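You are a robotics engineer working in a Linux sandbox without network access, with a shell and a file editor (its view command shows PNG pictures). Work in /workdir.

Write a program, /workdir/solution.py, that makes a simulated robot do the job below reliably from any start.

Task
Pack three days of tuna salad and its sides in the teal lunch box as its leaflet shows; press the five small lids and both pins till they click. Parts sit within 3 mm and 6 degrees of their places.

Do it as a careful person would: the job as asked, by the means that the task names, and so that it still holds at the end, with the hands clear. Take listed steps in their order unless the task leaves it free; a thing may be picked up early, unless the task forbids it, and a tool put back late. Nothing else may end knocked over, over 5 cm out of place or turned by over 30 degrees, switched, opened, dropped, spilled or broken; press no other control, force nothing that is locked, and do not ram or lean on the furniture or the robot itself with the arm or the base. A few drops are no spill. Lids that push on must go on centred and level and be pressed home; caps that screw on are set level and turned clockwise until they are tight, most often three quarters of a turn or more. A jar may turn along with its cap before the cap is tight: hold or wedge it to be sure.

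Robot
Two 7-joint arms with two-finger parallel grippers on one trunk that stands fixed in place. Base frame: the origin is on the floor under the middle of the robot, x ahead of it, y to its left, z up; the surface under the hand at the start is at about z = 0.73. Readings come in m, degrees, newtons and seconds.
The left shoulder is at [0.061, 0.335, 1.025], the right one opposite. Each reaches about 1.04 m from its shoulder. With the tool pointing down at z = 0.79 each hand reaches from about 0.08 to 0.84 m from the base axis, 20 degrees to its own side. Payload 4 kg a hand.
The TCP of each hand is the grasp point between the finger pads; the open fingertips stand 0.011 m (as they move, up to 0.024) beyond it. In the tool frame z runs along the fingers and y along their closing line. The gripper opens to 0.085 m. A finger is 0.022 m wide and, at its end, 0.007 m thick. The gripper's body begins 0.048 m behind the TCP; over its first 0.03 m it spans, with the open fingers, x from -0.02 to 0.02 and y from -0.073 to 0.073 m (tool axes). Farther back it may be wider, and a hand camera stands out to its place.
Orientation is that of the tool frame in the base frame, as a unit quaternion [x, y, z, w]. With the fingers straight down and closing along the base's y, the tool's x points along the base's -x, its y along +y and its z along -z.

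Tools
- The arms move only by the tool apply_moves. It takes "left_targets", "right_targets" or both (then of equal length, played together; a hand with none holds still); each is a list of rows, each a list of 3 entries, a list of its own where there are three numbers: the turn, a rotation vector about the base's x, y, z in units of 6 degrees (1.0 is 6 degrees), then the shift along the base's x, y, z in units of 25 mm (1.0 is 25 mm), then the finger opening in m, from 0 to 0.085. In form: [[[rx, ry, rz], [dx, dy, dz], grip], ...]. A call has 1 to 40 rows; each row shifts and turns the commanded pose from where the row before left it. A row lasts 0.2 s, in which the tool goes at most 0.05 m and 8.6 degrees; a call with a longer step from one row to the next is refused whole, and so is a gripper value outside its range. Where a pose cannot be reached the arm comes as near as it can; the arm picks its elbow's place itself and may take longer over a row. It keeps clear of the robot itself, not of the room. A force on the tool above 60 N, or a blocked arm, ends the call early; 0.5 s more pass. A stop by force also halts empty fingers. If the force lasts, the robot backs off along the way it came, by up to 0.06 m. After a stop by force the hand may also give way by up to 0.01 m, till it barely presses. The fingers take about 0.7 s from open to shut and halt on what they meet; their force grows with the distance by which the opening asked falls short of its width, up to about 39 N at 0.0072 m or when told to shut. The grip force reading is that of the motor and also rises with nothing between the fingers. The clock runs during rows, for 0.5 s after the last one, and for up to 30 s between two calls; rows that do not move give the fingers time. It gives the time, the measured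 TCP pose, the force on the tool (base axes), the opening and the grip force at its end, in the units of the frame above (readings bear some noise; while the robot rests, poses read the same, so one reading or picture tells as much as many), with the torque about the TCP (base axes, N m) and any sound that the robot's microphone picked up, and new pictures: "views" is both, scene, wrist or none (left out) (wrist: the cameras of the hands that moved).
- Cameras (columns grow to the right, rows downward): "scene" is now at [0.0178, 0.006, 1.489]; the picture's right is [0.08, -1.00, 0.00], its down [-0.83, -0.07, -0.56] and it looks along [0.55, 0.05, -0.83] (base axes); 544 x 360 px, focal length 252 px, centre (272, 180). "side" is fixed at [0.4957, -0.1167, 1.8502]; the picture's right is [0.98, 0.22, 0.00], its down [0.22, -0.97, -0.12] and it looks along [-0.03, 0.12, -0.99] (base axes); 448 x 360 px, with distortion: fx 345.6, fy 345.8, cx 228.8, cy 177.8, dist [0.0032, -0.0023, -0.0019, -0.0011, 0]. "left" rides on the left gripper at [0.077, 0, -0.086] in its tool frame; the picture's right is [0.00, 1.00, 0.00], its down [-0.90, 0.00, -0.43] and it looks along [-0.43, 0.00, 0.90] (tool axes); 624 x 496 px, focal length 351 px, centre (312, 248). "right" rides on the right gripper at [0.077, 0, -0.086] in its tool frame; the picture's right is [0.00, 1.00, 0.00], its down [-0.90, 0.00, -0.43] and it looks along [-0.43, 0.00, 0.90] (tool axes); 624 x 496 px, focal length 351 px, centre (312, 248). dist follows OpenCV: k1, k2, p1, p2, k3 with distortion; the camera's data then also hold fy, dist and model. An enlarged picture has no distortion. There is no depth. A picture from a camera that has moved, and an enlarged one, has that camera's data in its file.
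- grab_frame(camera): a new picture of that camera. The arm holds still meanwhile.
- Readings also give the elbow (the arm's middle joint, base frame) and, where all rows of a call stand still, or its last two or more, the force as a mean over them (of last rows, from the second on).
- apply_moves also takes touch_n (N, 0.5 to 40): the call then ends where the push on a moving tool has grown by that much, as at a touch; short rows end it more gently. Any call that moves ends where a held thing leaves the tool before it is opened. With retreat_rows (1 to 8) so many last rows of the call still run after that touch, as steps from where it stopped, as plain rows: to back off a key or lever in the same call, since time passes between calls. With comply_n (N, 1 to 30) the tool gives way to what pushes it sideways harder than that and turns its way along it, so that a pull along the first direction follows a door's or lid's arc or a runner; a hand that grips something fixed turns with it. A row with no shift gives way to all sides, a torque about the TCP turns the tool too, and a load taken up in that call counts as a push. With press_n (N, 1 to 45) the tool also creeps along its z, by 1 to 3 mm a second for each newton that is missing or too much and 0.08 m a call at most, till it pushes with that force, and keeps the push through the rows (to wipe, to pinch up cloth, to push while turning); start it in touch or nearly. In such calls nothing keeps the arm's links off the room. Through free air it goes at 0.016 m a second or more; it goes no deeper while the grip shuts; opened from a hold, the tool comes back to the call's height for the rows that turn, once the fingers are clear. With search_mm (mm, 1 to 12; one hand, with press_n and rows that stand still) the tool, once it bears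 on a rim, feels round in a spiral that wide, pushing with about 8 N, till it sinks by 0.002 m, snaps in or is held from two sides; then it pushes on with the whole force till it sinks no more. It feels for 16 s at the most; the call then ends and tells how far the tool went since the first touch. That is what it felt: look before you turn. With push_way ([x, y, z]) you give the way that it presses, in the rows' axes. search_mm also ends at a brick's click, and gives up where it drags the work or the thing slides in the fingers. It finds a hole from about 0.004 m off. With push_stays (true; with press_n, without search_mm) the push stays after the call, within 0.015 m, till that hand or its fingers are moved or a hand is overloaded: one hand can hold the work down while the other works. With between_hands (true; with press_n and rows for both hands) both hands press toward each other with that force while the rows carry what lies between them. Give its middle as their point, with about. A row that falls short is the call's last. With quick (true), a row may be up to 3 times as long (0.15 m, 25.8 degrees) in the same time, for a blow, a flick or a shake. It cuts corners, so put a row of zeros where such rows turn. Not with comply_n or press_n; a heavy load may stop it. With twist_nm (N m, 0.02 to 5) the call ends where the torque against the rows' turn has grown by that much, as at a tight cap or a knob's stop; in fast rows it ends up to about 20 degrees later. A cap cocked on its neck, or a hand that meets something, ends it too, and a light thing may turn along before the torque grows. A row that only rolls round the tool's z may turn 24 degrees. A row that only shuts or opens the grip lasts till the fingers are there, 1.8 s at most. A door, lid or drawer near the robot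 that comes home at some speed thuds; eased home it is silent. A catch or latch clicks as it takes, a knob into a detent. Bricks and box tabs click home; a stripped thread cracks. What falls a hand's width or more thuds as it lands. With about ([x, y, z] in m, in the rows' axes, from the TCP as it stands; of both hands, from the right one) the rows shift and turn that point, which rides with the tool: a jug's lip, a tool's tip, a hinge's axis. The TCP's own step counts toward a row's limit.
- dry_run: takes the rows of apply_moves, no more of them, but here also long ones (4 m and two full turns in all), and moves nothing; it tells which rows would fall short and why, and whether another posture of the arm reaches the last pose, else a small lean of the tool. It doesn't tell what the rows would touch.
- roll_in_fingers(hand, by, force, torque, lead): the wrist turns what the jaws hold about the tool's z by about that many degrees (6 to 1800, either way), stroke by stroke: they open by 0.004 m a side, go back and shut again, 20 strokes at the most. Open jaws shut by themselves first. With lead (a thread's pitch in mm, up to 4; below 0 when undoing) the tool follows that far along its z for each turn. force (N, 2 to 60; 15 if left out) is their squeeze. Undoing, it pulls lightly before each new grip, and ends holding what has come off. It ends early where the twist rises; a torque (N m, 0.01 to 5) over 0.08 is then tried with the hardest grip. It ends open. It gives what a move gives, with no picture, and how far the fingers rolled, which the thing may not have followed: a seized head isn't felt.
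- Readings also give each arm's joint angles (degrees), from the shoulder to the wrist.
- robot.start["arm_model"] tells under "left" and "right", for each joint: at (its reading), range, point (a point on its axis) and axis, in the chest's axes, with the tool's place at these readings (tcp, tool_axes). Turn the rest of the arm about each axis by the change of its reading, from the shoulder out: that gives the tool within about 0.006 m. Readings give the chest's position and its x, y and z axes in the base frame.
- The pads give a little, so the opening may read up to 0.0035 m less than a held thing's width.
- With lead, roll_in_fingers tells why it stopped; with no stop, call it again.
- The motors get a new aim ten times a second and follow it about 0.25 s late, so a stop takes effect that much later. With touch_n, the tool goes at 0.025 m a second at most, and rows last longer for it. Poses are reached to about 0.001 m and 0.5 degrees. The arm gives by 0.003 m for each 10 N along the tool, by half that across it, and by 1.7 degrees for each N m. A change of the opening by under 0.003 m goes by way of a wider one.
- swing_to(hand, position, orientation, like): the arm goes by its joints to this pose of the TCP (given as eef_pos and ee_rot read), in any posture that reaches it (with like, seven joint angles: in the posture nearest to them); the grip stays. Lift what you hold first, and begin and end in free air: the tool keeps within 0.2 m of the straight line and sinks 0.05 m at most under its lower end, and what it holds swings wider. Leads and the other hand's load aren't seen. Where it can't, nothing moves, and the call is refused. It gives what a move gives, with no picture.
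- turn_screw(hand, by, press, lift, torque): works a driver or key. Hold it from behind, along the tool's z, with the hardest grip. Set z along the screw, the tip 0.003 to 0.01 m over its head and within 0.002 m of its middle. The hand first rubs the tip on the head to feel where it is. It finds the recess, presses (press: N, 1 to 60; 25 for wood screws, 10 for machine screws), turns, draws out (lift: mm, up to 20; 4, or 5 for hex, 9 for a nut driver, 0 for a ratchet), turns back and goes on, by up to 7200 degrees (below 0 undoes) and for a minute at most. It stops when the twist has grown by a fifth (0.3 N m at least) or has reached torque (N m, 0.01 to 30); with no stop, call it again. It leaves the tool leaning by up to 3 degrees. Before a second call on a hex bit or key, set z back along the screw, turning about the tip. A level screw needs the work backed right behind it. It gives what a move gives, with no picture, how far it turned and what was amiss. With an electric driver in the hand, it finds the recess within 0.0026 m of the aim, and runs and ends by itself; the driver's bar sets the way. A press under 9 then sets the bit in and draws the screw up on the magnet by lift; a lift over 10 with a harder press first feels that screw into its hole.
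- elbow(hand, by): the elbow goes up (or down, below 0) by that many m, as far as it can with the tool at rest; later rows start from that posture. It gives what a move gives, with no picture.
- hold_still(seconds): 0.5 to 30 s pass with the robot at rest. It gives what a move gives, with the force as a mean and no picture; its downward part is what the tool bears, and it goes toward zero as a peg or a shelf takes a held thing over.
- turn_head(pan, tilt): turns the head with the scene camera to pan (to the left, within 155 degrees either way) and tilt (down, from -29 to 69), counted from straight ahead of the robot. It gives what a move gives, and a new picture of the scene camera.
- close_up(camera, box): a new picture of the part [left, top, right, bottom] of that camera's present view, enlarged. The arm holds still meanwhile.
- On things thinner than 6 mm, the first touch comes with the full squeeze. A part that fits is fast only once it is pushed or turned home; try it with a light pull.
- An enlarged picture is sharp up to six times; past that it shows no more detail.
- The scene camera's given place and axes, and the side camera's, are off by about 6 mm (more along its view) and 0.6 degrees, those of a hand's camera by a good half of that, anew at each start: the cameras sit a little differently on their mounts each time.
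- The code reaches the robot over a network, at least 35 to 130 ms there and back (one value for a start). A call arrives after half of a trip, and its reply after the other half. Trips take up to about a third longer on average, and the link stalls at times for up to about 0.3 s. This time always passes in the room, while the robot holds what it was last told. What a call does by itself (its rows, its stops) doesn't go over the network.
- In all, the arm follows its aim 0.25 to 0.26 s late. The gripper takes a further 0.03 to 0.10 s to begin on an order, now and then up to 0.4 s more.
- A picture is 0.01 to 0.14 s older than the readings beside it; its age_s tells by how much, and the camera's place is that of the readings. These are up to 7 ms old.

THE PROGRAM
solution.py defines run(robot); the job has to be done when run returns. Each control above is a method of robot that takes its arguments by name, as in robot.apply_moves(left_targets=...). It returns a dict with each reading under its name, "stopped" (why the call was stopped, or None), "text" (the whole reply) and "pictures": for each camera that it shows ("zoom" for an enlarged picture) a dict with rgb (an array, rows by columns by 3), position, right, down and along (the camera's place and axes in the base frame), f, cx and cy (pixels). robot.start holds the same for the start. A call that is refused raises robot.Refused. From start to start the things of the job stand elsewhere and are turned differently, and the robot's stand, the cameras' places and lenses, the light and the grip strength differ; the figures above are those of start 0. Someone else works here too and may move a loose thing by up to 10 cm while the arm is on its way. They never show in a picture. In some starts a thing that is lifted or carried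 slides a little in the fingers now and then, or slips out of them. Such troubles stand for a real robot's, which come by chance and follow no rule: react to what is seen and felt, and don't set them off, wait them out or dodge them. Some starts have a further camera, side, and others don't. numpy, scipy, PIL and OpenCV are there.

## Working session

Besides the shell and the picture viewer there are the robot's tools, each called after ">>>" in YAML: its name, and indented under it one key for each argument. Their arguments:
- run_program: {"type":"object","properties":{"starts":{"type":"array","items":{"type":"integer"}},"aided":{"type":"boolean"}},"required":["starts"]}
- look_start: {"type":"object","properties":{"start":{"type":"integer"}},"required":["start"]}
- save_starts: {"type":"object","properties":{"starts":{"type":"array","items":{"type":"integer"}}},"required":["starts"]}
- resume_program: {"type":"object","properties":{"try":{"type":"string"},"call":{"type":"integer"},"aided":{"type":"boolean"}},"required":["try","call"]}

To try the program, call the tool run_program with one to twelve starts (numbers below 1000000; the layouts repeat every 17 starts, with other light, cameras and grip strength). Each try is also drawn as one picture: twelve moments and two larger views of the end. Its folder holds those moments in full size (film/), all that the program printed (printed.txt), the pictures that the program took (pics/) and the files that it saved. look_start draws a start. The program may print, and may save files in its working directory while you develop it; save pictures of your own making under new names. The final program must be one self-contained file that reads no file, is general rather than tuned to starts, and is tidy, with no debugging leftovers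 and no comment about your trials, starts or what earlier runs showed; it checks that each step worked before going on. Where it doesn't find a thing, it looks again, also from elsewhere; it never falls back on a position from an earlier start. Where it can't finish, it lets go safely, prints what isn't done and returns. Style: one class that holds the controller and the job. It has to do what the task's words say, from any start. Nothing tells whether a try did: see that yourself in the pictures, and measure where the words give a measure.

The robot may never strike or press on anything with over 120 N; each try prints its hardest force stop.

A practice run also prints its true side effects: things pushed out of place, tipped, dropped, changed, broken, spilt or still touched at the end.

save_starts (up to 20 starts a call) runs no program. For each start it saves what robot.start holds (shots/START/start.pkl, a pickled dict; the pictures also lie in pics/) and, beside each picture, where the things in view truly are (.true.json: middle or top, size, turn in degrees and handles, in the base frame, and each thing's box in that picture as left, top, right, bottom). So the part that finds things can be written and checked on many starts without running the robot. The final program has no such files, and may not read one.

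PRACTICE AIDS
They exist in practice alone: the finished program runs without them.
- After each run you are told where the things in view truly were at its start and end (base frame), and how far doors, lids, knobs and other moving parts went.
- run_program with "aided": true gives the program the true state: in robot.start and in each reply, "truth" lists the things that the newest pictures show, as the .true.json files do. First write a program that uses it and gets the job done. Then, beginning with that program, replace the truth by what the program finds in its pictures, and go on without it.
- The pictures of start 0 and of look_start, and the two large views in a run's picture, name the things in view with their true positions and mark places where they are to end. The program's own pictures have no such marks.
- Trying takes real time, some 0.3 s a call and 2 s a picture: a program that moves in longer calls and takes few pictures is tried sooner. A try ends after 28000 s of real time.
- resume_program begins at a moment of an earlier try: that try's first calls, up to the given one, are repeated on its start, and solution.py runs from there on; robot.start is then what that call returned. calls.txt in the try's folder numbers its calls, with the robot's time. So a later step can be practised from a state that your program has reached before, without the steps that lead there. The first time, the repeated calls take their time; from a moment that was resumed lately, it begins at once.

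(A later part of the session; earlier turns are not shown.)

```bash
cd /workdir; cat dev/p1_shapes.py
```

```text
"""Packs the tuna salad lunch box, step by step as its leaflet shows.

The hand cameras survey the table and are calibrated on the way. Each part is found by its colours, measured by
fitting its outline, and looked at again before it is gripped, while it is held and after it is put down.
Poses are 4 x 4 matrices in metres; the parts' own measures are given in millimetres.
"""
from itertools import combinations, islice, product
from types import SimpleNamespace

import cv2
import numpy as np
from numpy.linalg import inv, norm
from scipy.linalg import eigvalsh
from scipy.optimize import least_squares
from scipy.spatial import KDTree
from scipy.spatial.transform import Rotation

MM = 0.001
UP = np.array([0.0, 0.0, 1.0])


# ---------------------------------------------------------------------------------------------------- geometry

def turn(axis, degrees):
    return Rotation.from_euler(axis, degrees, degrees=True).as_matrix()


def frame(place=(0, 0, 0), axes=np.eye(3)):
    pose = np.eye(4)
    pose[:3, :3], pose[:3, 3] = axes, place
    return pose


def nudge(six):
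    return frame(six[:3], Rotation.from_rotvec(six[3:]).as_matrix())


def carry(pose, points):
    return points @ pose[:3, :3].T + pose[:3, 3]


def raised(pose, by):
    return frame(UP * by) @ pose


def apart(one, other):
    """The distance and the angle in degrees between two poses."""
    return norm(one[:3, 3] - other[:3, 3]), np.degrees(Rotation.from_matrix(one[:3, :3] @ other[:3, :3].T).magnitude())


def angle_between(one, other):
    return np.degrees(np.arctan2(norm(np.cross(one, other)), np.dot(one, other)))


def tilt(pose):
    return angle_between(pose[:3, 2], UP)


def block(xs, ys, zs):
    """The corners of a block."""
    return np.array([[x, y, z] for x in xs for y in ys for z in zs]) * MM


def outline(z, half_x, half_y=None, radius=0.2, at=(0, 0)):
    """The corners of a level rectangle with rounded corners, or of a circle if only one half size is given."""
    if half_y is None:
        half_y = radius = half_x
    angle = np.radians(np.arange(3.75, 360, 7.5))
    ring = np.column_stack([np.cos(angle), np.sin(angle)])
    flat = np.sign(ring) * (np.array([half_x, half_y]) - radius) + ring * radius + at
    return np.column_stack([flat, np.full(len(flat), z)]) * MM


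def evenly(corners, count):
    """Evenly spaced points around a closed polygon, and the side on which each lies."""
    loop = np.vstack([corners, corners[:1]])
    along = np.r_[0, np.cumsum(norm(np.diff(loop, axis=0), axis=1))]
    at = (np.arange(count(along[-1])) + 0.5) * along[-1] / count(along[-1])
    return np.column_stack([np.interp(at, along, column) for column in loop.T]), np.searchsorted(along, at) - 1


def dots(*measures, **more):
    """Points every 2.5 mm around an outline."""
    return evenly(outline(*measures, **more), lambda length: int(length / 0.0025) + 4)[0]


def slab(bottom, top, half_x, half_y, edge):
    """The corners of a block with rounded edges, or of such a cylinder if half_y is None."""
    levels = [(bottom, edge), (bottom + 0.3 * edge, 0.3 * edge), (bottom + edge, 0),
              (top - edge, 0), (top - 0.3 * edge, 0.3 * edge), (top, edge)]
    return np.vstack([outline(z, half_x - inset, half_y and half_y - inset, edge - inset + 0.05)
                      for z, inset in levels])


# ------------------------------------------------------------------------------------------------------- parts

# Bounds of hue, saturation, brightness and grain, in pictures balanced on the grey strips of the fingers.
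COLOURS = {
    "teal": ((172, 0.20, 0.10, 0), (195, 1, 2, 9)),
    "dark teal": ((172, 0.20, 0.05, 0), (197, 1, 0.5, 9)),
    "mint": ((115, 0.10, 0.30, 0), (160, 0.45, 2, 9)),
    "blue": ((196, 0.25, 0.35, 0), (222, 1, 2, 9)),
    "white": ((0, 0, 0.75, 0), (360, 0.16, 2, 9)),
    "grey": ((0, 0, 0.35, 0), (360, 0.16, 2, 9)),
    "black": ((0, 0, 0, 0), (360, 0.3, 0.42, 9)),
    "wood": ((26, 0.28, 0.25, 0), (39, 0.62, 1.1, 9)),
    "cracker": ((28, 0.30, 0.50, 0), (56, 0.9, 2, 9)),
    "orange": ((15, 0.35, 0.65, 0), (29, 1, 2, 9)),
    "red": ((-14, 0.25, 0.45, 0), (10, 1, 2, 9)),
    "tuna": ((5, 0.15, 0.40, 0.35), (50, 0.45, 2, 9)),
    "beige": ((22, 0.08, 0.60, 0), (62, 0.23, 2, 9)),
    "mustard": ((38, 0.18, 0.55, 0), (62, 1, 2, 9)),
    "mayonnaise": ((0, 0, 0.75, 0), (360, 0.29, 2, 9)),
    "celery": ((68, 0.17, 0.35, 0), (100, 0.8, 2, 9)),
    "onion": ((-55, 0.12, 0.30, 0), (-20, 0.8, 2, 9)),
}
# How the colour differs inside an edge from outside it; with None any difference counts.
BLUER, LIGHTER, DARKER = (0, 0, 1), (0.33, 0.33, 0.33), (-0.33, -0.33, -0.33)


def kind(size, edges, marks, width, depth, count=1, hollow=False, clicks=False, heart=0, stands=True, fallen=False,
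         grip_places=((0, 0),), pitches=(0, 10, 20, 33, 45, -10, -20)):
    """A kind of part. Its frame stands in the middle of its underside, with y along its length.

    size: half sizes and height, with None for the second half size of a round part. edges: convex pieces whose
    silhouettes show. marks: (colour, weight, points) that tell it from other things. It is gripped across x, where
    it is `width` thick, with the fingertips `depth` under its top. A part that can roll on its side has a `heart`:
    the height on its axis at which its colour then shows. A `fallen` one has to be turned over.
    """
    half_x, half_y, height = size
    body = [dots(z, half_x, half_y) for z in (0, height / 2, height)]
    if not hollow:
        body += [dots(height, half_x * share, half_y and half_y * share) for share in (0.3, 0.65)]
    radius = np.hypot(half_x, half_y or 0) * MM
    return SimpleNamespace(
        edges=edges, marks=marks, body=np.vstack(body), count=count, clicks=clicks, stands=stands, hollow=hollow,
        round=half_y is None, radius=radius, large=radius > 0.1, height=height * MM, heart=heart * MM,
        width=width * MM, depth=depth * MM, grip_places=grip_places, pitches=pitches, fallen=fallen)


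def lengthwise(*offsets):
    return [(0, y) for offset in offsets for y in sorted({offset, -offset}, reverse=True)]


def variant(record, **changes):
    return SimpleNamespace(**{**vars(record), **changes})


def cup(colour, rim, base, height, filling, level, depth, count=1):
    shell = np.vstack([outline(height, rim), outline(height - 6.5, rim), outline(0, base)])
    content = np.vstack([outline(level, filling), outline(1, base - 0.9)])
    marks = [(colour, 0.5, np.vstack([dots(z, filling * share) for share in (0.2, 0.45, 0.7)]))
             for z in (level, level - 12)]
    return kind((rim, None, height), [(shell, BLUER), (outline(level, filling), None), (content, None)],
                marks + [(colour, -1, dots(level, rim + 8))],
                width=2 * rim, depth=depth, count=count, heart=0.45 * height)


def small_lid(colour, rim, window, count):
    ring, pane = dots(9, (rim + window) / 2), dots(9, window - 5)
    marks = [(colour, 0.5, ring), (colour, -0.4, dots(9, rim + 6)), (colour, -0.4, pane),
             ("grey", 0.5, pane), ("grey", -0.5, ring)]
    return kind((rim, None, 10), [(slab(0, 10, rim, None, 1.2), None), (outline(8.8, window), None)], marks,
                width=2 * rim, depth=8, count=count, clicks=True)


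def ears(z, hole):
    return [(outline(z, radius, at=(0, y)), None) for y in (-EAR, EAR) for radius in (10.6, hole)]


def tray(colour, height, hole, rings, ring, inside):
    edges = [(outline(height, 70.1, 100.0), None), (outline(height, 68.1, 98.0), None), *ears(height, hole)]
    edges += [(outline(10.3, ring, at=at), None) for at in rings]
    marks = [(colour, 0.5, dots(height, 68, 98)), (colour, -0.5, dots(height, 80, 110)), *inside]
    shape = kind((70, 100, height), edges, marks, width=2.7, depth=25, hollow=True, grip_places=[(69, 0), (-69, 0)])
    shape.body = np.vstack([shape.body, dots(height, 68, 98), *[dots(height, 10.6, at=(0, y)) for y in (-EAR, EAR)]])
    return shape


def box_lid():
    edges = [(slab(0, 9.5, 73.8, 103.9, 0.3), None), (slab(14, 32, 6.9, 39.4, 1.3), None), *ears(13.5, 6.3)]
    marks = [("teal", 0.5, dots(12, 68, 98)), ("mint", 0.5, dots(31, 3, 35)), ("teal", -0.5, dots(12, 82, 112))]
    shape = kind((74, 104, 13), edges, marks, width=14.2, depth=15)
    shape.body, shape.height = np.vstack([shape.body, dots(32.5, 7, 39)]), 32.5 * MM
    return shape


def pin():
    head = np.vstack([outline(60.8, 7.85), outline(73.1, 7.85), outline(75, 5.5)])
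    edges = [(head, DARKER), (outline(75, 5.5), LIGHTER), (slab(0, 58, 3.5, None, 1), None)]
    marks = [("black", 1, np.vstack([dots(68, 2), dots(68, 4.5)])), ("black", -1, dots(68, 17)),
             ("black", -0.5, dots(35, 7))]
    shape = kind((8, None, 75), edges, marks, width=15.9, depth=13, count=2, clicks=True, heart=68, stands=False)
    shape.body = np.vstack([dots(60, 8), dots(75, 8), dots(75, 4), *[dots(z, 3.5) for z in range(0, 60, 10)]])
    return shape


def ice_pack(width, height, **grip):
    marks = [("blue", 1, dots(height - 1.5, width / 2 - 5, 69)), ("blue", -1, dots(height - 1.5, width / 2 + 9, 85))]
    return kind((width / 2, 75, height), [(slab(0, height, width / 2, 74.7, 4.2), (-0.5, 0, 0.5))], marks, width, **grip)


def crackers(width, height, **grip):
    ends = np.vstack([dots(height, 10, 10, at=(0, y)) for y in (-33, 33)])
    edges = [(slab(0, height, width / 2 - 0.2, 49.7, 0.3), None), (outline(height, width / 2 + 0.2, 16), BLUER)]
    marks = [("white", 0.5, dots(height, 10, 10)), ("white", -0.5, dots(height, width / 2 + 10, 26)),
             ("cracker", 0.5, ends), ("white", -0.5, ends)]
    return kind((width / 2, 50, height), edges, marks, width, **grip)


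def divider(width, height, **grip):
    half = width / 2
    edges = [(outline(height, half, 66.6), BLUER), (slab(0, height, half, 66.6, 0.1), None),
             *[(block([0.6 - half, half - 0.6], [end * 66.5, end * 66.6], [height]), BLUER) for end in (-1, 1)]]
    marks = [("white", 1, dots(height, 0.75 * half - 0.8, 64)), ("white", -1, dots(height, half + 8.5, 72))]
    return kind((half, 66.6, height), edges, marks, width, count=2, stands=False, **grip)


def upended(shape, width):
    """A round part that stands on its head."""
    flip = frame(UP * shape.height, turn("y", 180))
    edges = [(carry(flip, points), contrast) for points, contrast in shape.edges]
    return variant(shape, edges=edges, width=width * MM, heart=0, clicks=False, fallen=True)


EAR = 109.1
TUB_RINGS = [(-23.8, y) for y in (62.9, 0, -62.9)]
# The pots are looked for in this order, since the colours of the last two take in pale shades of the others.
POT_RINGS = {"onion": (-31, -66), "celery": (31, -66), "mayonnaise": (31, 66), "mustard": (-31, 66)}
KINDS = {
    "box": tray("teal", 57.3, 5.1, TUB_RINGS, 26.2,
                [("dark teal", 0.5, dots(20, 35, 60)), ("mint", -1, dots(30, 3, 30))]),
    "tier": tray("mint", 46.5, 6.2, POT_RINGS.values(), 16.8, [("mint", 0.5, dots(20, 35, 60))]),
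    "box lid": box_lid(),
    "ice pack": ice_pack(24, 43.5, depth=18, grip_places=lengthwise(0, 35, 55)),
    "crackers": crackers(31.8, 37, depth=10, grip_places=lengthwise(0, 25, 40)),
    "divider": divider(3, 38.5, depth=14, grip_places=lengthwise(0, 25)),
    "pin": pin(),
    "orange lid": small_lid("orange", 29.5, 23.4, count=3),
    "red lid": small_lid("red", 20.6, 14.5, count=2),
    "tub": cup("tuna", 26.9, 23.3, 41, 25.2, 33.3, 17, count=3),
    **{name: cup(name, 17.8, 14.3, 34.5, 15.9, 27.3, 14) for name in POT_RINGS},
}
# What else parts may be like after a fall: long ones on their sides, round ones upended, a tub with its tuna hidden.
ON_ITS_SIDE = dict(pitches=(0,), fallen=True)
PALE_TUB = variant(KINDS["tub"], marks=[("beige", 1, np.vstack([dots(24, 5), dots(24, 14)])), ("beige", -1, dots(24, 38))])
UPSET = {
    "ice pack": [ice_pack(43.5, 24, depth=11, grip_places=lengthwise(20, 42, 58), **ON_ITS_SIDE)],
    "crackers": [crackers(37, 31.8, depth=14, grip_places=lengthwise(20, 38), **ON_ITS_SIDE)],
    "divider": [divider(38.5, 3, depth=2.4, grip_places=lengthwise(20, 42, 54), **ON_ITS_SIDE)],
    "tub": [PALE_TUB, upended(PALE_TUB, 50)],
    **{name: [upended(KINDS[name], width)]
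       for name, width in {"orange lid": 59, "red lid": 41.2, **dict.fromkeys(POT_RINGS, 32)}.items()},
}


def step(name, on, place, entry, yaw=0, push=0):
    """A step of the leaflet: a part goes to this place on another.

    Its last `entry` mm are a close fit, and it may be pressed home with `push` newtons.
    """
    seat = frame(np.multiply(place, MM), turn("z", yaw))
    return SimpleNamespace(name=name, on=on, seat=seat, entry=entry * MM, push=push)


STEPS = [
    step("ice pack", "box", (37.5, 0, 5), 9),
    *[step("tub", "box", (*ring, 5), 6) for ring in TUB_RINGS],
    *[step("orange lid", "tub", (0, 0, 35), 7, push=16) for _ in TUB_RINGS],
    step("tier", "box", (0, 0, 52), 7, push=10),
    *[step(name, "tier", (*POT_RINGS[name], 6), 5) for name in ("mustard", "mayonnaise")],
    *[step("red lid", name, (0, 0, 28.5), 7, push=16) for name in ("mustard", "mayonnaise")],
    *[step(name, "tier", (*POT_RINGS[name], 6), 5) for name in ("onion", "celery")],
    *[step("divider", "tier", (0, y, 6), 41, yaw=90, push=10) for y in (33, -33)],
    step("crackers", "tier", (0, 0, 6), 5, yaw=90),
    step("box lid", "tier", (0, 0, 41), 7, push=10),
    *[step("pin", "box", (0, y, 44), 63, push=22) for y in (EAR, -EAR)],
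]


def inside(thing, points, margin):
    """Which of the points lie in the block around a thing."""
    local = carry(inv(thing.pose), points)
    return np.all((local > thing.shape.body.min(axis=0) - margin) & (local < thing.shape.body.max(axis=0) + margin), -1)


def solid(thing):
    return carry(thing.pose, thing.shape.body)


def middle_of(thing):
    return carry(thing.pose, UP * thing.shape.height / 2)


def upper_middle(shape, pose):
    return frame(carry(pose, UP * 0.75 * shape.height))


def levelled(shape, pose, floors):
    """The pose stood upright, and on one of the floors, as far as it is within the error of measuring."""
    underside = shape.body[shape.body[:, 2] == 0] @ pose[2, :3]
    if tilt(pose) > 6 or shape.stands and np.ptp(underside) > 0.004:
        return pose
    axes = turn("z", np.degrees(np.arctan2(pose[1, 0], pose[0, 0])))
    pose = upper_middle(shape, pose) @ frame(-UP * 0.75 * shape.height, axes)
    drop = min((floor - pose[2, 3] for floor in floors), key=abs, default=0)
    return raised(pose, drop) if shape.stands and abs(drop) < 0.0025 else pose


def facing_like(goal, pose):
    """The goal or, since every part looks the same from both ends, its half turn: whichever is nearer to the pose."""
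    return goal if goal[:2, 0] @ pose[:2, 0] > 0 else goal @ frame(axes=turn("z", 180))


def misfit(shape, pose, goal):
    """How far a part is from a goal: the distance of its middle, and its angle apart from its own symmetry."""
    distance = norm(carry(pose, UP * shape.height / 2) - carry(goal, UP * shape.height / 2))
    if shape.round:
        return distance, angle_between(pose[:3, 2], goal[:3, 2])
    return distance, apart(pose, facing_like(goal, pose))[1]


# ------------------------------------------------------------------------------------------------------- robot

HANDS = ("left", "right")
SHOULDERS = {"left": np.array([0.061, 0.335, 1.025]), "right": np.array([0.061, -0.335, 1.025])}
UPPER_ARM, FOREARM, WRIST, REACH = 0.42, 0.314, 0.31, 0.715
WIDEST = 0.085
FLAT = np.diag([1.0, -1.0, -1.0])
MOUNT = frame((0.077, 0, -0.086), turn("y", -25.47) @ turn("z", 90))
FLOORS = (0.730, 0.742)
# The middle and the half sizes of the area that is searched.
TABLE = (0.56, 0.12), (0.36, 0.66)
# Places, headings and pitches from which the right hand surveys its half of the table; the left hand mirrors them.
SURVEY = [(0.55, -0.45, -90, 0), (0.35, -0.35, -90, 15), (0.65, -0.30, 0, 15), (0.65, -0.05, 0, 15),
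          (0.50, -0.30, 45, 0), (0.50, -0.25, 45, 30), (0.35, -0.10, 90, 15), (0.55, -0.05, 90, 30)]
MIDLINE, SURVEY_HEIGHT = 0.075, 1.02
MEETING = (0.45, 0.0, 0.96)
PARKED_JOINTS = [-29, 22, 5, 83, -2, 74, 5]


def tool_axes(heading, pitch=0.0):
    """Fingers down, the camera on the side that `heading` points to; pitch leans the fingertips that way."""
    return turn("z", heading) @ turn("y", -pitch) @ FLAT


def heading_and_lean(axes):
    x, y, z, w = Rotation.from_matrix(axes @ FLAT).as_quat()
    heading = (np.degrees(2 * np.arctan2(z, w)) + 180) % 360 - 180
    return heading, Rotation.from_matrix(turn("z", -heading) @ axes @ FLAT).as_rotvec()


def way(here, heading, goal, pace):
    """Poses along the straight line to the goal; the heading turns from the given one without passing 180 degrees."""
    lean, (goal_heading, goal_lean) = heading_and_lean(here[:3, :3])[1], heading_and_lean(goal[:3, :3])
    shift, swing = (goal - here)[:3, 3], np.hypot(goal_heading - heading, np.degrees(norm(goal_lean - lean)))
    return [frame(here[:3, 3] + share * shift, turn("z", heading + share * (goal_heading - heading))
                  @ Rotation.from_rotvec(lean + share * (goal_lean - lean)).as_matrix() @ FLAT)
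            for share in np.linspace(0, 1, int(max(norm(shift) / pace, swing / 8)) + 2)]


def parking(hand):
    side = np.sign(SHOULDERS[hand][1])
    return frame((0.45, side * 0.58, SURVEY_HEIGHT), tool_axes(side * 30))


def meeting(hand, facing):
    """Where a tool stands to pass a part over: square to the other one, or facing it with the fingers crossed."""
    roll = np.sign(SHOULDERS[hand][1]) * (-90 if facing else -45)
    return frame(MEETING, turn("x", roll) @ FLAT @ turn("z", 45 * facing))


def fingertip(opening):
    """How far the fingertips stand beyond the TCP."""
    return np.sqrt(0.05715 ** 2 - (0.0376 - (WIDEST - opening) / 2) ** 2) - 0.0322


def pad_edges(opening):
    """The grey strips and dark faces of the two pads, in the tool frame."""
    pieces, half = [], opening / MM / 2
    for side in (-1, 1):
        face = [side * half, side * (half + 1.7)]
        pieces.append((block([10.8], [face[1], side * (half + 6.9)], [-26, 8.8]), LIGHTER))
        pieces.append((np.vstack([block([-10.8, 10.8], face, [-26, 7.3]), block([-9.7, 9.7], face, [9.9]),
                                  block([-7.1, 7.1], face, [11])]), DARKER))
    return pieces


def hand_pieces(opening):
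    """Convex pieces that cover what the hand's camera sees of the gripper, in the tool frame."""
    half, tip = opening / MM / 2, fingertip(opening) / MM
    pieces = [block([-20, 20], [-40, 40], [-51, -80])]
    for side in (-1, 1):
        pieces.append(block([-12, 12], side * np.array([half, half + 8]), [tip + 1, tip - 38]))
        pieces.append(block([-9, 9], side * np.array([half, half + 15]), [tip - 6, tip - 45]))
        pieces.append(np.vstack([block([-15, 15], side * np.array([half + 3, half + 20]), [tip - 36]),
                                 block([-20, 20], side * np.array([min(half + 0.5, 0.93 * half + 0.5), half + 36]), [tip - 50]),
                                 block([-20, 20], side * np.array([15, 73]), [-65])]))
    return pieces


def hand_blocks(width, opening):
    """The gripper as it closes from `opening` to `width`: from x, to x, from y, to y (mirrored) and front z, in mm."""
    inner, half, tip = width / MM / 2, opening / MM / 2, fingertip(width) / MM
    return [(-11, 11, inner, half + 7, tip), (-8, 8, inner, half + 13.5, tip - 6.5),
            (-18, 18, inner, half + 33, tip - 40), (-20, 20, -73, 73, -48), (-40, 40, -45, 45, -72),
            (-55, 102, -45, 45, -85)]


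def clearance(tool, blocks, points):
    """The least gap between the points and a gripper that comes in along its z.

    A gap ahead of the fingers counts threefold, since touch guards that direction.
    """
    x, y, z = carry(inv(tool), points).T / MM
    return MM * min(np.max([x0 - x, x - x1, y0 - abs(y), abs(y) - y1, 3 * (z - front)], axis=0).min(initial=99)
                    for x0, x1, y0, y1, front in blocks)


def grips_on(shape, lying):
    """The tool's poses in a part's frame; a lying part also takes slanted grips that can stand it up."""
    grips, slants = [], (60, 84, 105, 120, -33, -45, -84, -105, -120) * lying
    for pitch in shape.pitches + slants:
        spare = shape.clicks * 0.0055 * np.sin(np.radians(min(abs(pitch), abs(84 - abs(pitch)))))
        for heading, (x, y) in product((90,) if shape.round else (90, -90), shape.grip_places):
            axes, place = tool_axes(heading, pitch), np.array([x * MM, y * MM, shape.height - shape.depth / 2])
            grips.append(frame(place - axes[:, 2] * (fingertip(shape.width) - shape.depth / 2 + spare), axes))
    return grips


def within_reach(hand, tool):
    """The pose, drawn level toward the shoulder as far as the arm's length needs."""
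    line = tool[:3, 3] - WRIST * tool[:3, 2] - SHOULDERS[hand]
    excess = max(0.0, 1 - np.sqrt(REACH ** 2 - line[2] ** 2) / norm(line[:2]))
    return frame(-excess * line * (1, 1, 0)) @ tool


def strain(hand, tool):
    """How awkward a tool pose is for an arm with its elbow up: 0 is easy, and at about 1 its joints run out."""
    line = tool[:3, 3] - WRIST * tool[:3, 2] - SHOULDERS[hand]
    span = norm(line)
    if not 0.28 < span < 0.727:
        return 2.0
    heading, bearing = heading_and_lean(tool[:3, :3])[0], np.degrees(np.arctan2(line[1], line[0]))
    line, above = line / span, UP - line * line[2] / span ** 2
    ahead = (span ** 2 + FOREARM ** 2 - UPPER_ARM ** 2) / (2 * span)
    forearm = line * ahead - above / norm(above) * np.sqrt(FOREARM ** 2 - ahead ** 2)
    bend = angle_between(forearm, tool[:3, 2])
    roll = angle_between(forearm - tool[:3, 2] * (forearm @ tool[:3, 2]), tool[:3, 0])
    return max(0.0, (span - 0.685) / 0.04, (roll - 70) / 65, (35 - bend) / 20, (bend - 95) / 15,
               (abs(heading) - 140) / 25, (abs(heading - bearing) - 130) / 25)
```

```bash
cd /workdir; cat dev/p2_vision.py
```

```text
# ------------------------------------------------------------------------------------------------------ vision

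def project(view, points):
    seen = (points - view.pose[:3, 3]) @ view.pose[:3, :3]
    return view.centre + view.f * seen[..., :2] / np.maximum(seen[..., 2:], 0.01)


def blot_out(view, pieces):
    """A copy of the view in which whatever lies behind these convex pieces counts as unseen."""
    clear = view.clear.copy()
    for points in pieces:
        cv2.fillConvexPoly(clear, cv2.convexHull(project(view, points).round().astype(np.int32)), 0)
    return variant(view, clear=clear)


def balanced(rgb, gains):
    """The picture with its colours balanced; an overexposed channel counts as bright as the brightest."""
    image = rgb * gains
    return np.where(rgb > 240, image.max(axis=2, keepdims=True), image)


def shades(image):
    """Hue, saturation, brightness and grain of each pixel."""
    grey = image.mean(axis=2)
    coarse = cv2.GaussianBlur(grey, (0, 0), 2)
    grain = 10 * abs(cv2.GaussianBlur(grey, (0, 0), 0.7) - coarse) / (coarse + 10)
    hsv = cv2.cvtColor(cv2.GaussianBlur(image, (0, 0), 0.8) / 255, cv2.COLOR_RGB2HSV)
    return np.dstack([hsv, cv2.GaussianBlur(grain, (0, 0), 2)])


def colour_bits(image):
    """For each pixel, one bit for each of the colours that tells whether it shows there."""
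    levels, lap = np.int16(shades(image) * 50), np.array([360 * 50, 0, 0, 0])
    return np.packbits([cv2.inRange(levels, low, high) | cv2.inRange(levels, low + lap, high + lap)
                        for low, high in np.array([*COLOURS.values()]) * 50.0], axis=0, bitorder="little")


def colour_map(view, colour):
    """1 where the view shows that colour, else 0."""
    layer, bit = divmod([*COLOURS].index(colour), 8)
    return view.colours[layer] >> bit & 1


def likeness(views, shape, pose):
    """How well the colours in the views suit that part at that pose, up to 1."""
    total = 0.0
    for colour, weight, points in shape.marks:
        hits = seen = 0
        for view in views:
            at = project(view, carry(pose, points)).astype(np.float32)[None]
            clear = cv2.remap(view.clear, at, None, cv2.INTER_NEAREST)
            hits += np.count_nonzero(clear * cv2.remap(colour_map(view, colour), at, None, cv2.INTER_NEAREST))
            seen += np.count_nonzero(clear)
        total += weight * hits / (seen + 1.0)
    return total


def edge_profiles(view, points, contrast, pivot, step):
    """Edge strength across each stretch of a convex piece's silhouette, and how a move of the piece shifts it."""
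    hull = points[cv2.convexHull(project(view, points).astype(np.float32), returnPoints=False)[:, 0]]
    spots, side = evenly(hull, lambda length: 4 * max(int(length / 0.004), 10))
    corners = project(view, hull)
    normal = (np.roll(corners, -1, axis=0) - corners)[side, ::-1] * [1, -1]
    normal /= norm(normal, axis=1, keepdims=True) + 1e-9
    at, depth = project(view, spots), np.maximum((spots - view.pose[:3, 3]) @ view.pose[:3, 2], 0.01)
    pitch = max(0.6, step * view.f / depth.mean())
    grid = (at[:, None] + normal[:, None] * pitch * np.arange(-16.5, 17)[:, None]).astype(np.float32)
    seen = cv2.remap(view.clear, grid[:, 14:20].copy(), None, cv2.INTER_NEAREST).reshape(-1, 24).all(axis=1)
    colour = cv2.remap(view.image, grid, None, cv2.INTER_LINEAR, borderMode=cv2.BORDER_REPLICATE)
    colour = colour.reshape(-1, 4, 34, 3).mean(axis=1)
    drop = (colour[:, :-3] + colour[:, 1:-2] - colour[:, 2:-1] - colour[:, 3:]) / 2
    edge = norm(drop, axis=2) / 1.73 if contrast is None else np.maximum(drop @ np.float32(contrast), 0)
    slope = np.column_stack([normal * view.f, -np.sum(normal * (at - view.centre), axis=1)]) / depth[:, None]
    slope = slope @ view.pose[:3, :3].T / pitch
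    lever = np.hstack([slope, np.cross(spots - pivot, slope)]).reshape(-1, 4, 6).mean(axis=1)
    return edge[seen], lever[seen]


def fit_edges(views, edges, pose, spread, about, steps=(0.8, 0.4, 0.25, 0.25), strict=False):
    """Moves a part till its silhouettes lie on the edges in the views; gives its pose and the share of them found.

    spread says how far it may be off, in mm and degrees, along and around the axes of the pose `about`.
    A strict share also counts the level direction that is worst fixed, so that matching sides alone don't do.
    """
    basis = np.kron(np.eye(2), about[:3, :3]) * np.r_[np.multiply(spread[:3], MM), np.radians(spread[3:])]
    pivot, total, chance = about[:3, 3].copy(), np.zeros(6), np.random.default_rng(0)
    for step in steps:
        found = [edge_profiles(view, carry(pose, points), contrast, pivot, step * MM)
                 for view in views for points, contrast in edges]
        if sum(len(edge) for edge, _ in found) < 12:
            return pose, 0.0
        edge, lever = np.vstack([edge for edge, _ in found]), np.vstack([lever for _, lever in found]) @ basis
        rows, before, middle, after = np.arange(len(edge)), edge[:, :-2], edge[:, 1:-1], edge[:, 2:]
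        peak = (middle > before) & (middle >= after)
        place = np.arange(-14, 15) + peak * (after - before) / (2 * np.maximum(2 * middle - after - before, 1e-6))
        strength = (peak * middle ** 2 / (middle ** 2 + 16)).astype(np.float32)
        move = np.zeros(6)
        if step > 0.3:
            table = np.pad(cv2.GaussianBlur(strength, (0, 1), 1.2), ((0, 0), (1, 1)))
            reach = np.minimum(1, 4 / np.sqrt(np.mean(lever ** 2, axis=0) + 1e-9))
            for share in (1, 0.4):
                tries = move + np.vstack([np.zeros(6), chance.normal(size=(800, 6))]) * reach * share
                columns = np.clip(np.float32(tries) @ np.float32(lever.T) + 15.5, 0, 30).astype(np.int32)
                move = tries[np.argmax(table[rows, columns].mean(axis=1) - 0.002 * np.sum((tries + total) ** 2, 1))]
        for tolerance in (2.5, 2.0, 1.5, 1.5):
            miss = place - (lever @ move)[:, None]
            weight = strength * np.exp(-0.5 * (miss / tolerance) ** 2)
            best = weight.argmax(axis=1)
            miss, weight = miss[rows, best], weight[rows, best]
            move = move + np.linalg.solve(lever.T @ (lever * weight[:, None]) / 4 + np.eye(6),
                                          lever.T @ (weight * miss) / 4 - total - move)
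        total += move
        pose = frame(pivot) @ nudge(basis @ move) @ frame(-pivot) @ pose
        pivot += (basis @ move)[:3]
    share, level = weight.mean(), lever[:, :2]
    prior = 0.005 * np.sum(level ** 2) * np.eye(2)
    worst = eigvalsh(level.T @ (level * weight[:, None]) + prior * share, level.T @ level + prior)[0]
    return pose, min(share, worst + 0.1) if strict else share


def cross_rays(one, pixels, other, other_pixels):
    """For matched pixels of two views: by how much their rays miss each other, where, and the size of a pixel there."""
    rays = [np.column_stack([(at - view.centre) / view.f, np.ones(len(at))]) @ view.pose[:3, :3].T
            for view, at in ((one, pixels), (other, other_pixels))]
    base, normal = other.pose[:3, 3] - one.pose[:3, 3], np.cross(*rays)
    size = np.sum(normal ** 2, axis=1) + 1e-12
    far, other_far = (np.sum(np.cross(base, ray) * normal, axis=1) / size for ray in rays[::-1])
    return (normal @ base / np.sqrt(size), one.pose[:3, 3] + rays[0] * far[:, None],
            np.hypot(far / one.f, other_far / other.f))


def match_features(views):
    sift = cv2.SIFT_create(contrastThreshold=0.012, enable_precise_upscale=True)
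    features = []
    for view in views:
        keys, looks = sift.detectAndCompute(cv2.cvtColor(view.rgb, cv2.COLOR_RGB2GRAY),
                                            cv2.erode(view.clear, np.ones((41, 41))))
        small = [index for index, key in enumerate(keys) if key.size < 14]
        if len(small) > 2:
            features.append((view, np.array([keys[index].pt for index in small]), looks[small]))
    matches = []
    for (one, pixels, looks), (other, other_pixels, other_looks) in combinations(features, 2):
        pairs = [(best.queryIdx, best.trainIdx) for best, second in cv2.BFMatcher().knnMatch(looks, other_looks, k=2)
                 if best.distance < 0.75 * second.distance]
        if pairs:
            here, there = pixels[[pair[0] for pair in pairs]], other_pixels[[pair[1] for pair in pairs]]
            miss, spot, _ = cross_rays(one, here, other, there)
            good = (abs(miss) < 0.01) & (spot[:, 2] > 0.65) & (spot[:, 2] < 1.0)
            if good.sum() > 2:
                matches.append((one, here[good], other, there[good]))
    return matches


def grid_over(middle, half, cell=0.002):
    return SimpleNamespace(corner=np.subtract(middle[:2], half), cell=cell,
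                           size=tuple(int(2 * side / cell) for side in np.broadcast_to(half, 2)))


def cells_of(grid, points):
    return tuple(np.clip((points[:, :2] - grid.corner) / grid.cell, 0, np.subtract(grid.size, 1)).astype(int).T)


def paint(mask, grid, points, value):
    """Fills the cells under the convex hull of the points."""
    cells = np.int32((points[:, :2] - grid.corner) / grid.cell)[:, ::-1].copy()
    cv2.fillConvexPoly(mask, cv2.convexHull(cells), value)


def cell_places(grid, chosen, z):
    return np.column_stack([grid.corner + grid.cell * np.argwhere(chosen), np.broadcast_to(z, grid.size)[chosen]])


def passing_height(grid, points, tools, riding):
    """The height at which the tool, with these points riding on it, gets over the points along these poses."""
    tops = np.full(grid.size, FLOORS[1] + 0.04, np.float32)
    np.maximum.at(tops, cells_of(grid, points), points[:, 2])
    tops = cv2.dilate(tops, cv2.getStructuringElement(cv2.MORPH_ELLIPSE, (21, 21)))
    return 0.015 + max(np.max(tops[cells_of(grid, carry(tool, riding))] - riding @ tool[2, :3]) for tool in tools)


def flatten(view, image, grid, z):
    """The image as it would lie on the level plane at height z, cell by cell of the grid."""
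    axes = view.pose[:3, :3].T
    lens = np.array([[view.f, 0, view.centre[0]], [0, view.f, view.centre[1]], [0, 0, 1]])
    plane = np.column_stack([axes[:, 1] * grid.cell, axes[:, 0] * grid.cell,
                             axes @ (np.r_[grid.corner, z] - view.pose[:3, 3])])
    return cv2.warpPerspective(image, lens @ plane, grid.size[::-1], flags=cv2.INTER_LINEAR | cv2.WARP_INVERSE_MAP)


def colour_layer(views, colour, grid, z):
    """For each cell at height z, the share of the views that show that colour there."""
    shown = sum(flatten(view, 15 * colour_map(view, colour) * view.clear, grid, z) / np.float32(15) for view in views)
    return shown / (sum(flatten(view, view.clear, grid, z) for view in views) + np.float32(0.4))


def colour_peaks(views, shape, area, floors):
    """Upright poses on these floor heights at which the colours suit the part, best first."""
    thin = min(np.ptp(shape.body, axis=0)) < 0.005
    grid = grid_over(*area, cell=0.004 if shape.radius > 0.04 and not thin else 0.002)
    layers, reach = {}, int((shape.radius + 0.02) / grid.cell)
    best, best_yaw, best_floor = (np.zeros(grid.size, np.float32) for _ in range(3))
    for yaw in [0] if shape.round else np.arange(-90, 90, 3 if thin else 6):
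        for floor in floors:
            kernels = {}
            for colour, weight, points in shape.marks:
                layer = colour, round(floor + points[0, 2], 3)
                if layer not in layers:
                    layers[layer] = colour_layer(views, colour, grid, layer[1])
                kernel = kernels.setdefault(layer, np.zeros((2 * reach + 1, 2 * reach + 1), np.float32))
                cells = np.rint((points @ turn("z", yaw).T)[:, :2] / grid.cell).astype(int) + reach
                np.add.at(kernel, tuple(cells.T), weight / len(points))
            score = sum(cv2.filter2D(layers[layer], -1, kernel, borderType=cv2.BORDER_CONSTANT)
                        for layer, kernel in kernels.items())
            best_yaw[score > best], best_floor[score > best] = yaw, floor
            best = np.maximum(best, score)
    while best.max() > 0.15:
        cell = np.unravel_index(best.argmax(), best.shape)
        pose = frame([*(grid.corner + grid.cell * np.array(cell)), best_floor[cell]], turn("z", best_yaw[cell]))
        yield pose
        paint(best, grid, carry(pose, shape.body + np.sign(shape.body) * 0.012), 0)


def laid_down(shape, place, heading):
    """The pose of a part that lies on its side with its heart over `place` and its top toward `heading`."""
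    return frame(place + UP * 0.9 * shape.radius, turn("z", heading) @ turn("y", 84)) @ frame(-UP * shape.heart)


def showing(views, place):
    """The views in which a place is in the picture and not hidden."""
    return [view for view in views
            if cv2.remap(view.clear, np.float32(project(view, place))[None, None], None, cv2.INTER_NEAREST).any()]


def best_fit(views, shape, guesses, spread, steps=(0.8, 0.4, 0.25, 0.25)):
    """The best of the fits from these guesses; one that is sunk in the table counts for nothing."""
    fits = [fit_edges(views, shape.edges, pose, spread, upper_middle(shape, pose), steps, shape.stands)
            for pose in guesses]
    return max(((pose, sure * (carry(pose, shape.body)[:, 2].min() > FLOORS[0] - 0.008)) for pose, sure in fits),
               key=lambda fit: fit[1])


def measure(views, shape, rough, floors, upset):
    """The pose of a part whose colours show around `rough`, and how sure that is, up to 1.

    It may stand, lie on its side or lean on something; for a part that was upset the last two are likelier.
    """
    shown = carry(rough, UP * shape.marks[0][2][0, 2])
    views = [view for view in views if np.all(abs(project(view, shown) - view.centre) < 1.1 * view.f)]
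    guesses = [raised(rough, floor - rough[2, 3]) @ frame(axes=turn("z", yaw)) for yaw in (0, 180)[:1 + shape.hollow]
               for floor in sorted(floors, key=lambda floor: abs(floor - rough[2, 3]))[:3]]
    spread = (4, 4, 4, 10, 10, 0) if shape.round else (4, 4, 4, 2, 2, 3)
    fits = [best_fit(views, shape, guesses, spread)]
    fits.append(best_fit(views, shape, [fits[0][0]], spread, (0.5, 0.31, 0.25)))
    awry = [rough @ frame(axes=turn("z", yaw)) for yaw in range(0, 180, 180 if shape.round or shape.large else 15)]
    if shape.heart:
        likely = {*floors[:2], *sorted(floors, key=lambda floor: abs(floor + shape.radius - shown[2]))[:2]}
        awry += [laid_down(shape, np.r_[shown[:2], floor], heading) for heading in range(0, 360, 30) for floor in likely]
    awry += [frame(shown, rough[:3, :3] @ turn("z", toward) @ turn("y", lean) @ turn("z", -toward))
             @ frame(rough[:3, 3] - shown) for lean in (12, 30, 55)[:2 + upset] for toward in range(0, 360, 45)]
    if max(sure for _, sure in fits) < 0.6 + 0.15 * upset:
        pose = best_fit(views, shape, awry, (5, 5, 5, 8, 8, 10), (0.8, 0.5))[0]
        fits.append(best_fit(views, shape, [pose], (3, 3, 3, 4, 4, 4), (0.5, 0.31, 0.25, 0.25)))
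    return max(fits, key=lambda fit: fit[1])


def calibrate(views):
    """For each hand, how its camera truly sits on the mount and the gains that balance its colours.

    Matched features must lie on rays that meet, and the finger pads must show where the gripper has them.
    """
    matches, pads, gains = match_features(views), {}, {}

    def errors(guess, scale):
        mounts = dict(zip(HANDS, map(nudge, guess.reshape(2, 6))))
        for view in views:
            view.pose = view.tool @ MOUNT @ mounts[view.hand]
        misses = np.concatenate([miss / pixel for miss, _, pixel in (cross_rays(*match) for match in matches)])
        return np.concatenate([2 * scale * np.sign(misses) * np.sqrt(np.log1p((misses / scale) ** 2)),
                               guess * np.tile(np.repeat([250, 150], 3), 2),
                               *[carry(MOUNT @ mounts[hand], place) / 0.0001 for hand, place in pads.items()]])

    guess = least_squares(errors, np.zeros(12), x_scale=1e-3, args=[1.5]).x
    for hand, mount in zip(HANDS, guess.reshape(2, 6)):
        own = [view for view in views if view.hand == hand]
        mean = SimpleNamespace(image=np.float32(np.mean([view.rgb for view in own], axis=0)), f=own[0].f,
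                               centre=own[0].centre, clear=np.ones_like(own[0].clear), pose=MOUNT @ nudge(mount))
        pose = fit_edges([mean], pad_edges(own[0].opening), np.eye(4), (3, 3, 4, 0.2, 0.2, 0.2), np.eye(4),
                         (0.6, 0.31, 0.15, 0.15))[0]
        pads[hand] = (inv(mean.pose) @ pose)[:3, 3]
        columns, rows = np.rint(project(mean, carry(pose, block([10.8], [-47, 47], range(-20, 1, 5))))).astype(int).T
        gains[hand] = np.float32(128 / mean.image[rows, columns].mean(axis=0))
    guess = least_squares(errors, guess, x_scale=1e-3, args=[0.4]).x
    return dict(zip(HANDS, map(nudge, guess.reshape(2, 6)))), gains


def relief(views, grid, heights):
    """Points at which the fine detail of at least three views agrees: the edges of whatever stands on the table."""
    details = []
    for view in views:
        light = np.log(view.image.mean(axis=2) + 15)
        detail = cv2.GaussianBlur(light, (0, 0), 1) - cv2.GaussianBlur(light, (0, 0), 3)
        detail /= np.sqrt(cv2.GaussianBlur(detail ** 2, (0, 0), 3) + 0.012 ** 2)
        clear = cv2.erode(view.clear, np.ones((9, 9)))
        details.append(np.float32(np.dstack([detail * clear, clear])))
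    best, top = np.zeros(grid.size, np.float32), np.zeros(grid.size)
    for z in heights:
        total = squares = count = 0
        for view, detail in zip(views, details):
            flat, seen = cv2.split(flatten(view, detail, grid, z))
            total, squares, count = total + flat, squares + flat * flat, count + seen
        agreement = cv2.blur((total * total - squares) / (count * (count - 1) + 2), (5, 5)) * (count > 2.5)
        top[agreement > best] = z
        best = np.maximum(best, agreement)
    return cell_places(grid, best > 0.4, top)
```

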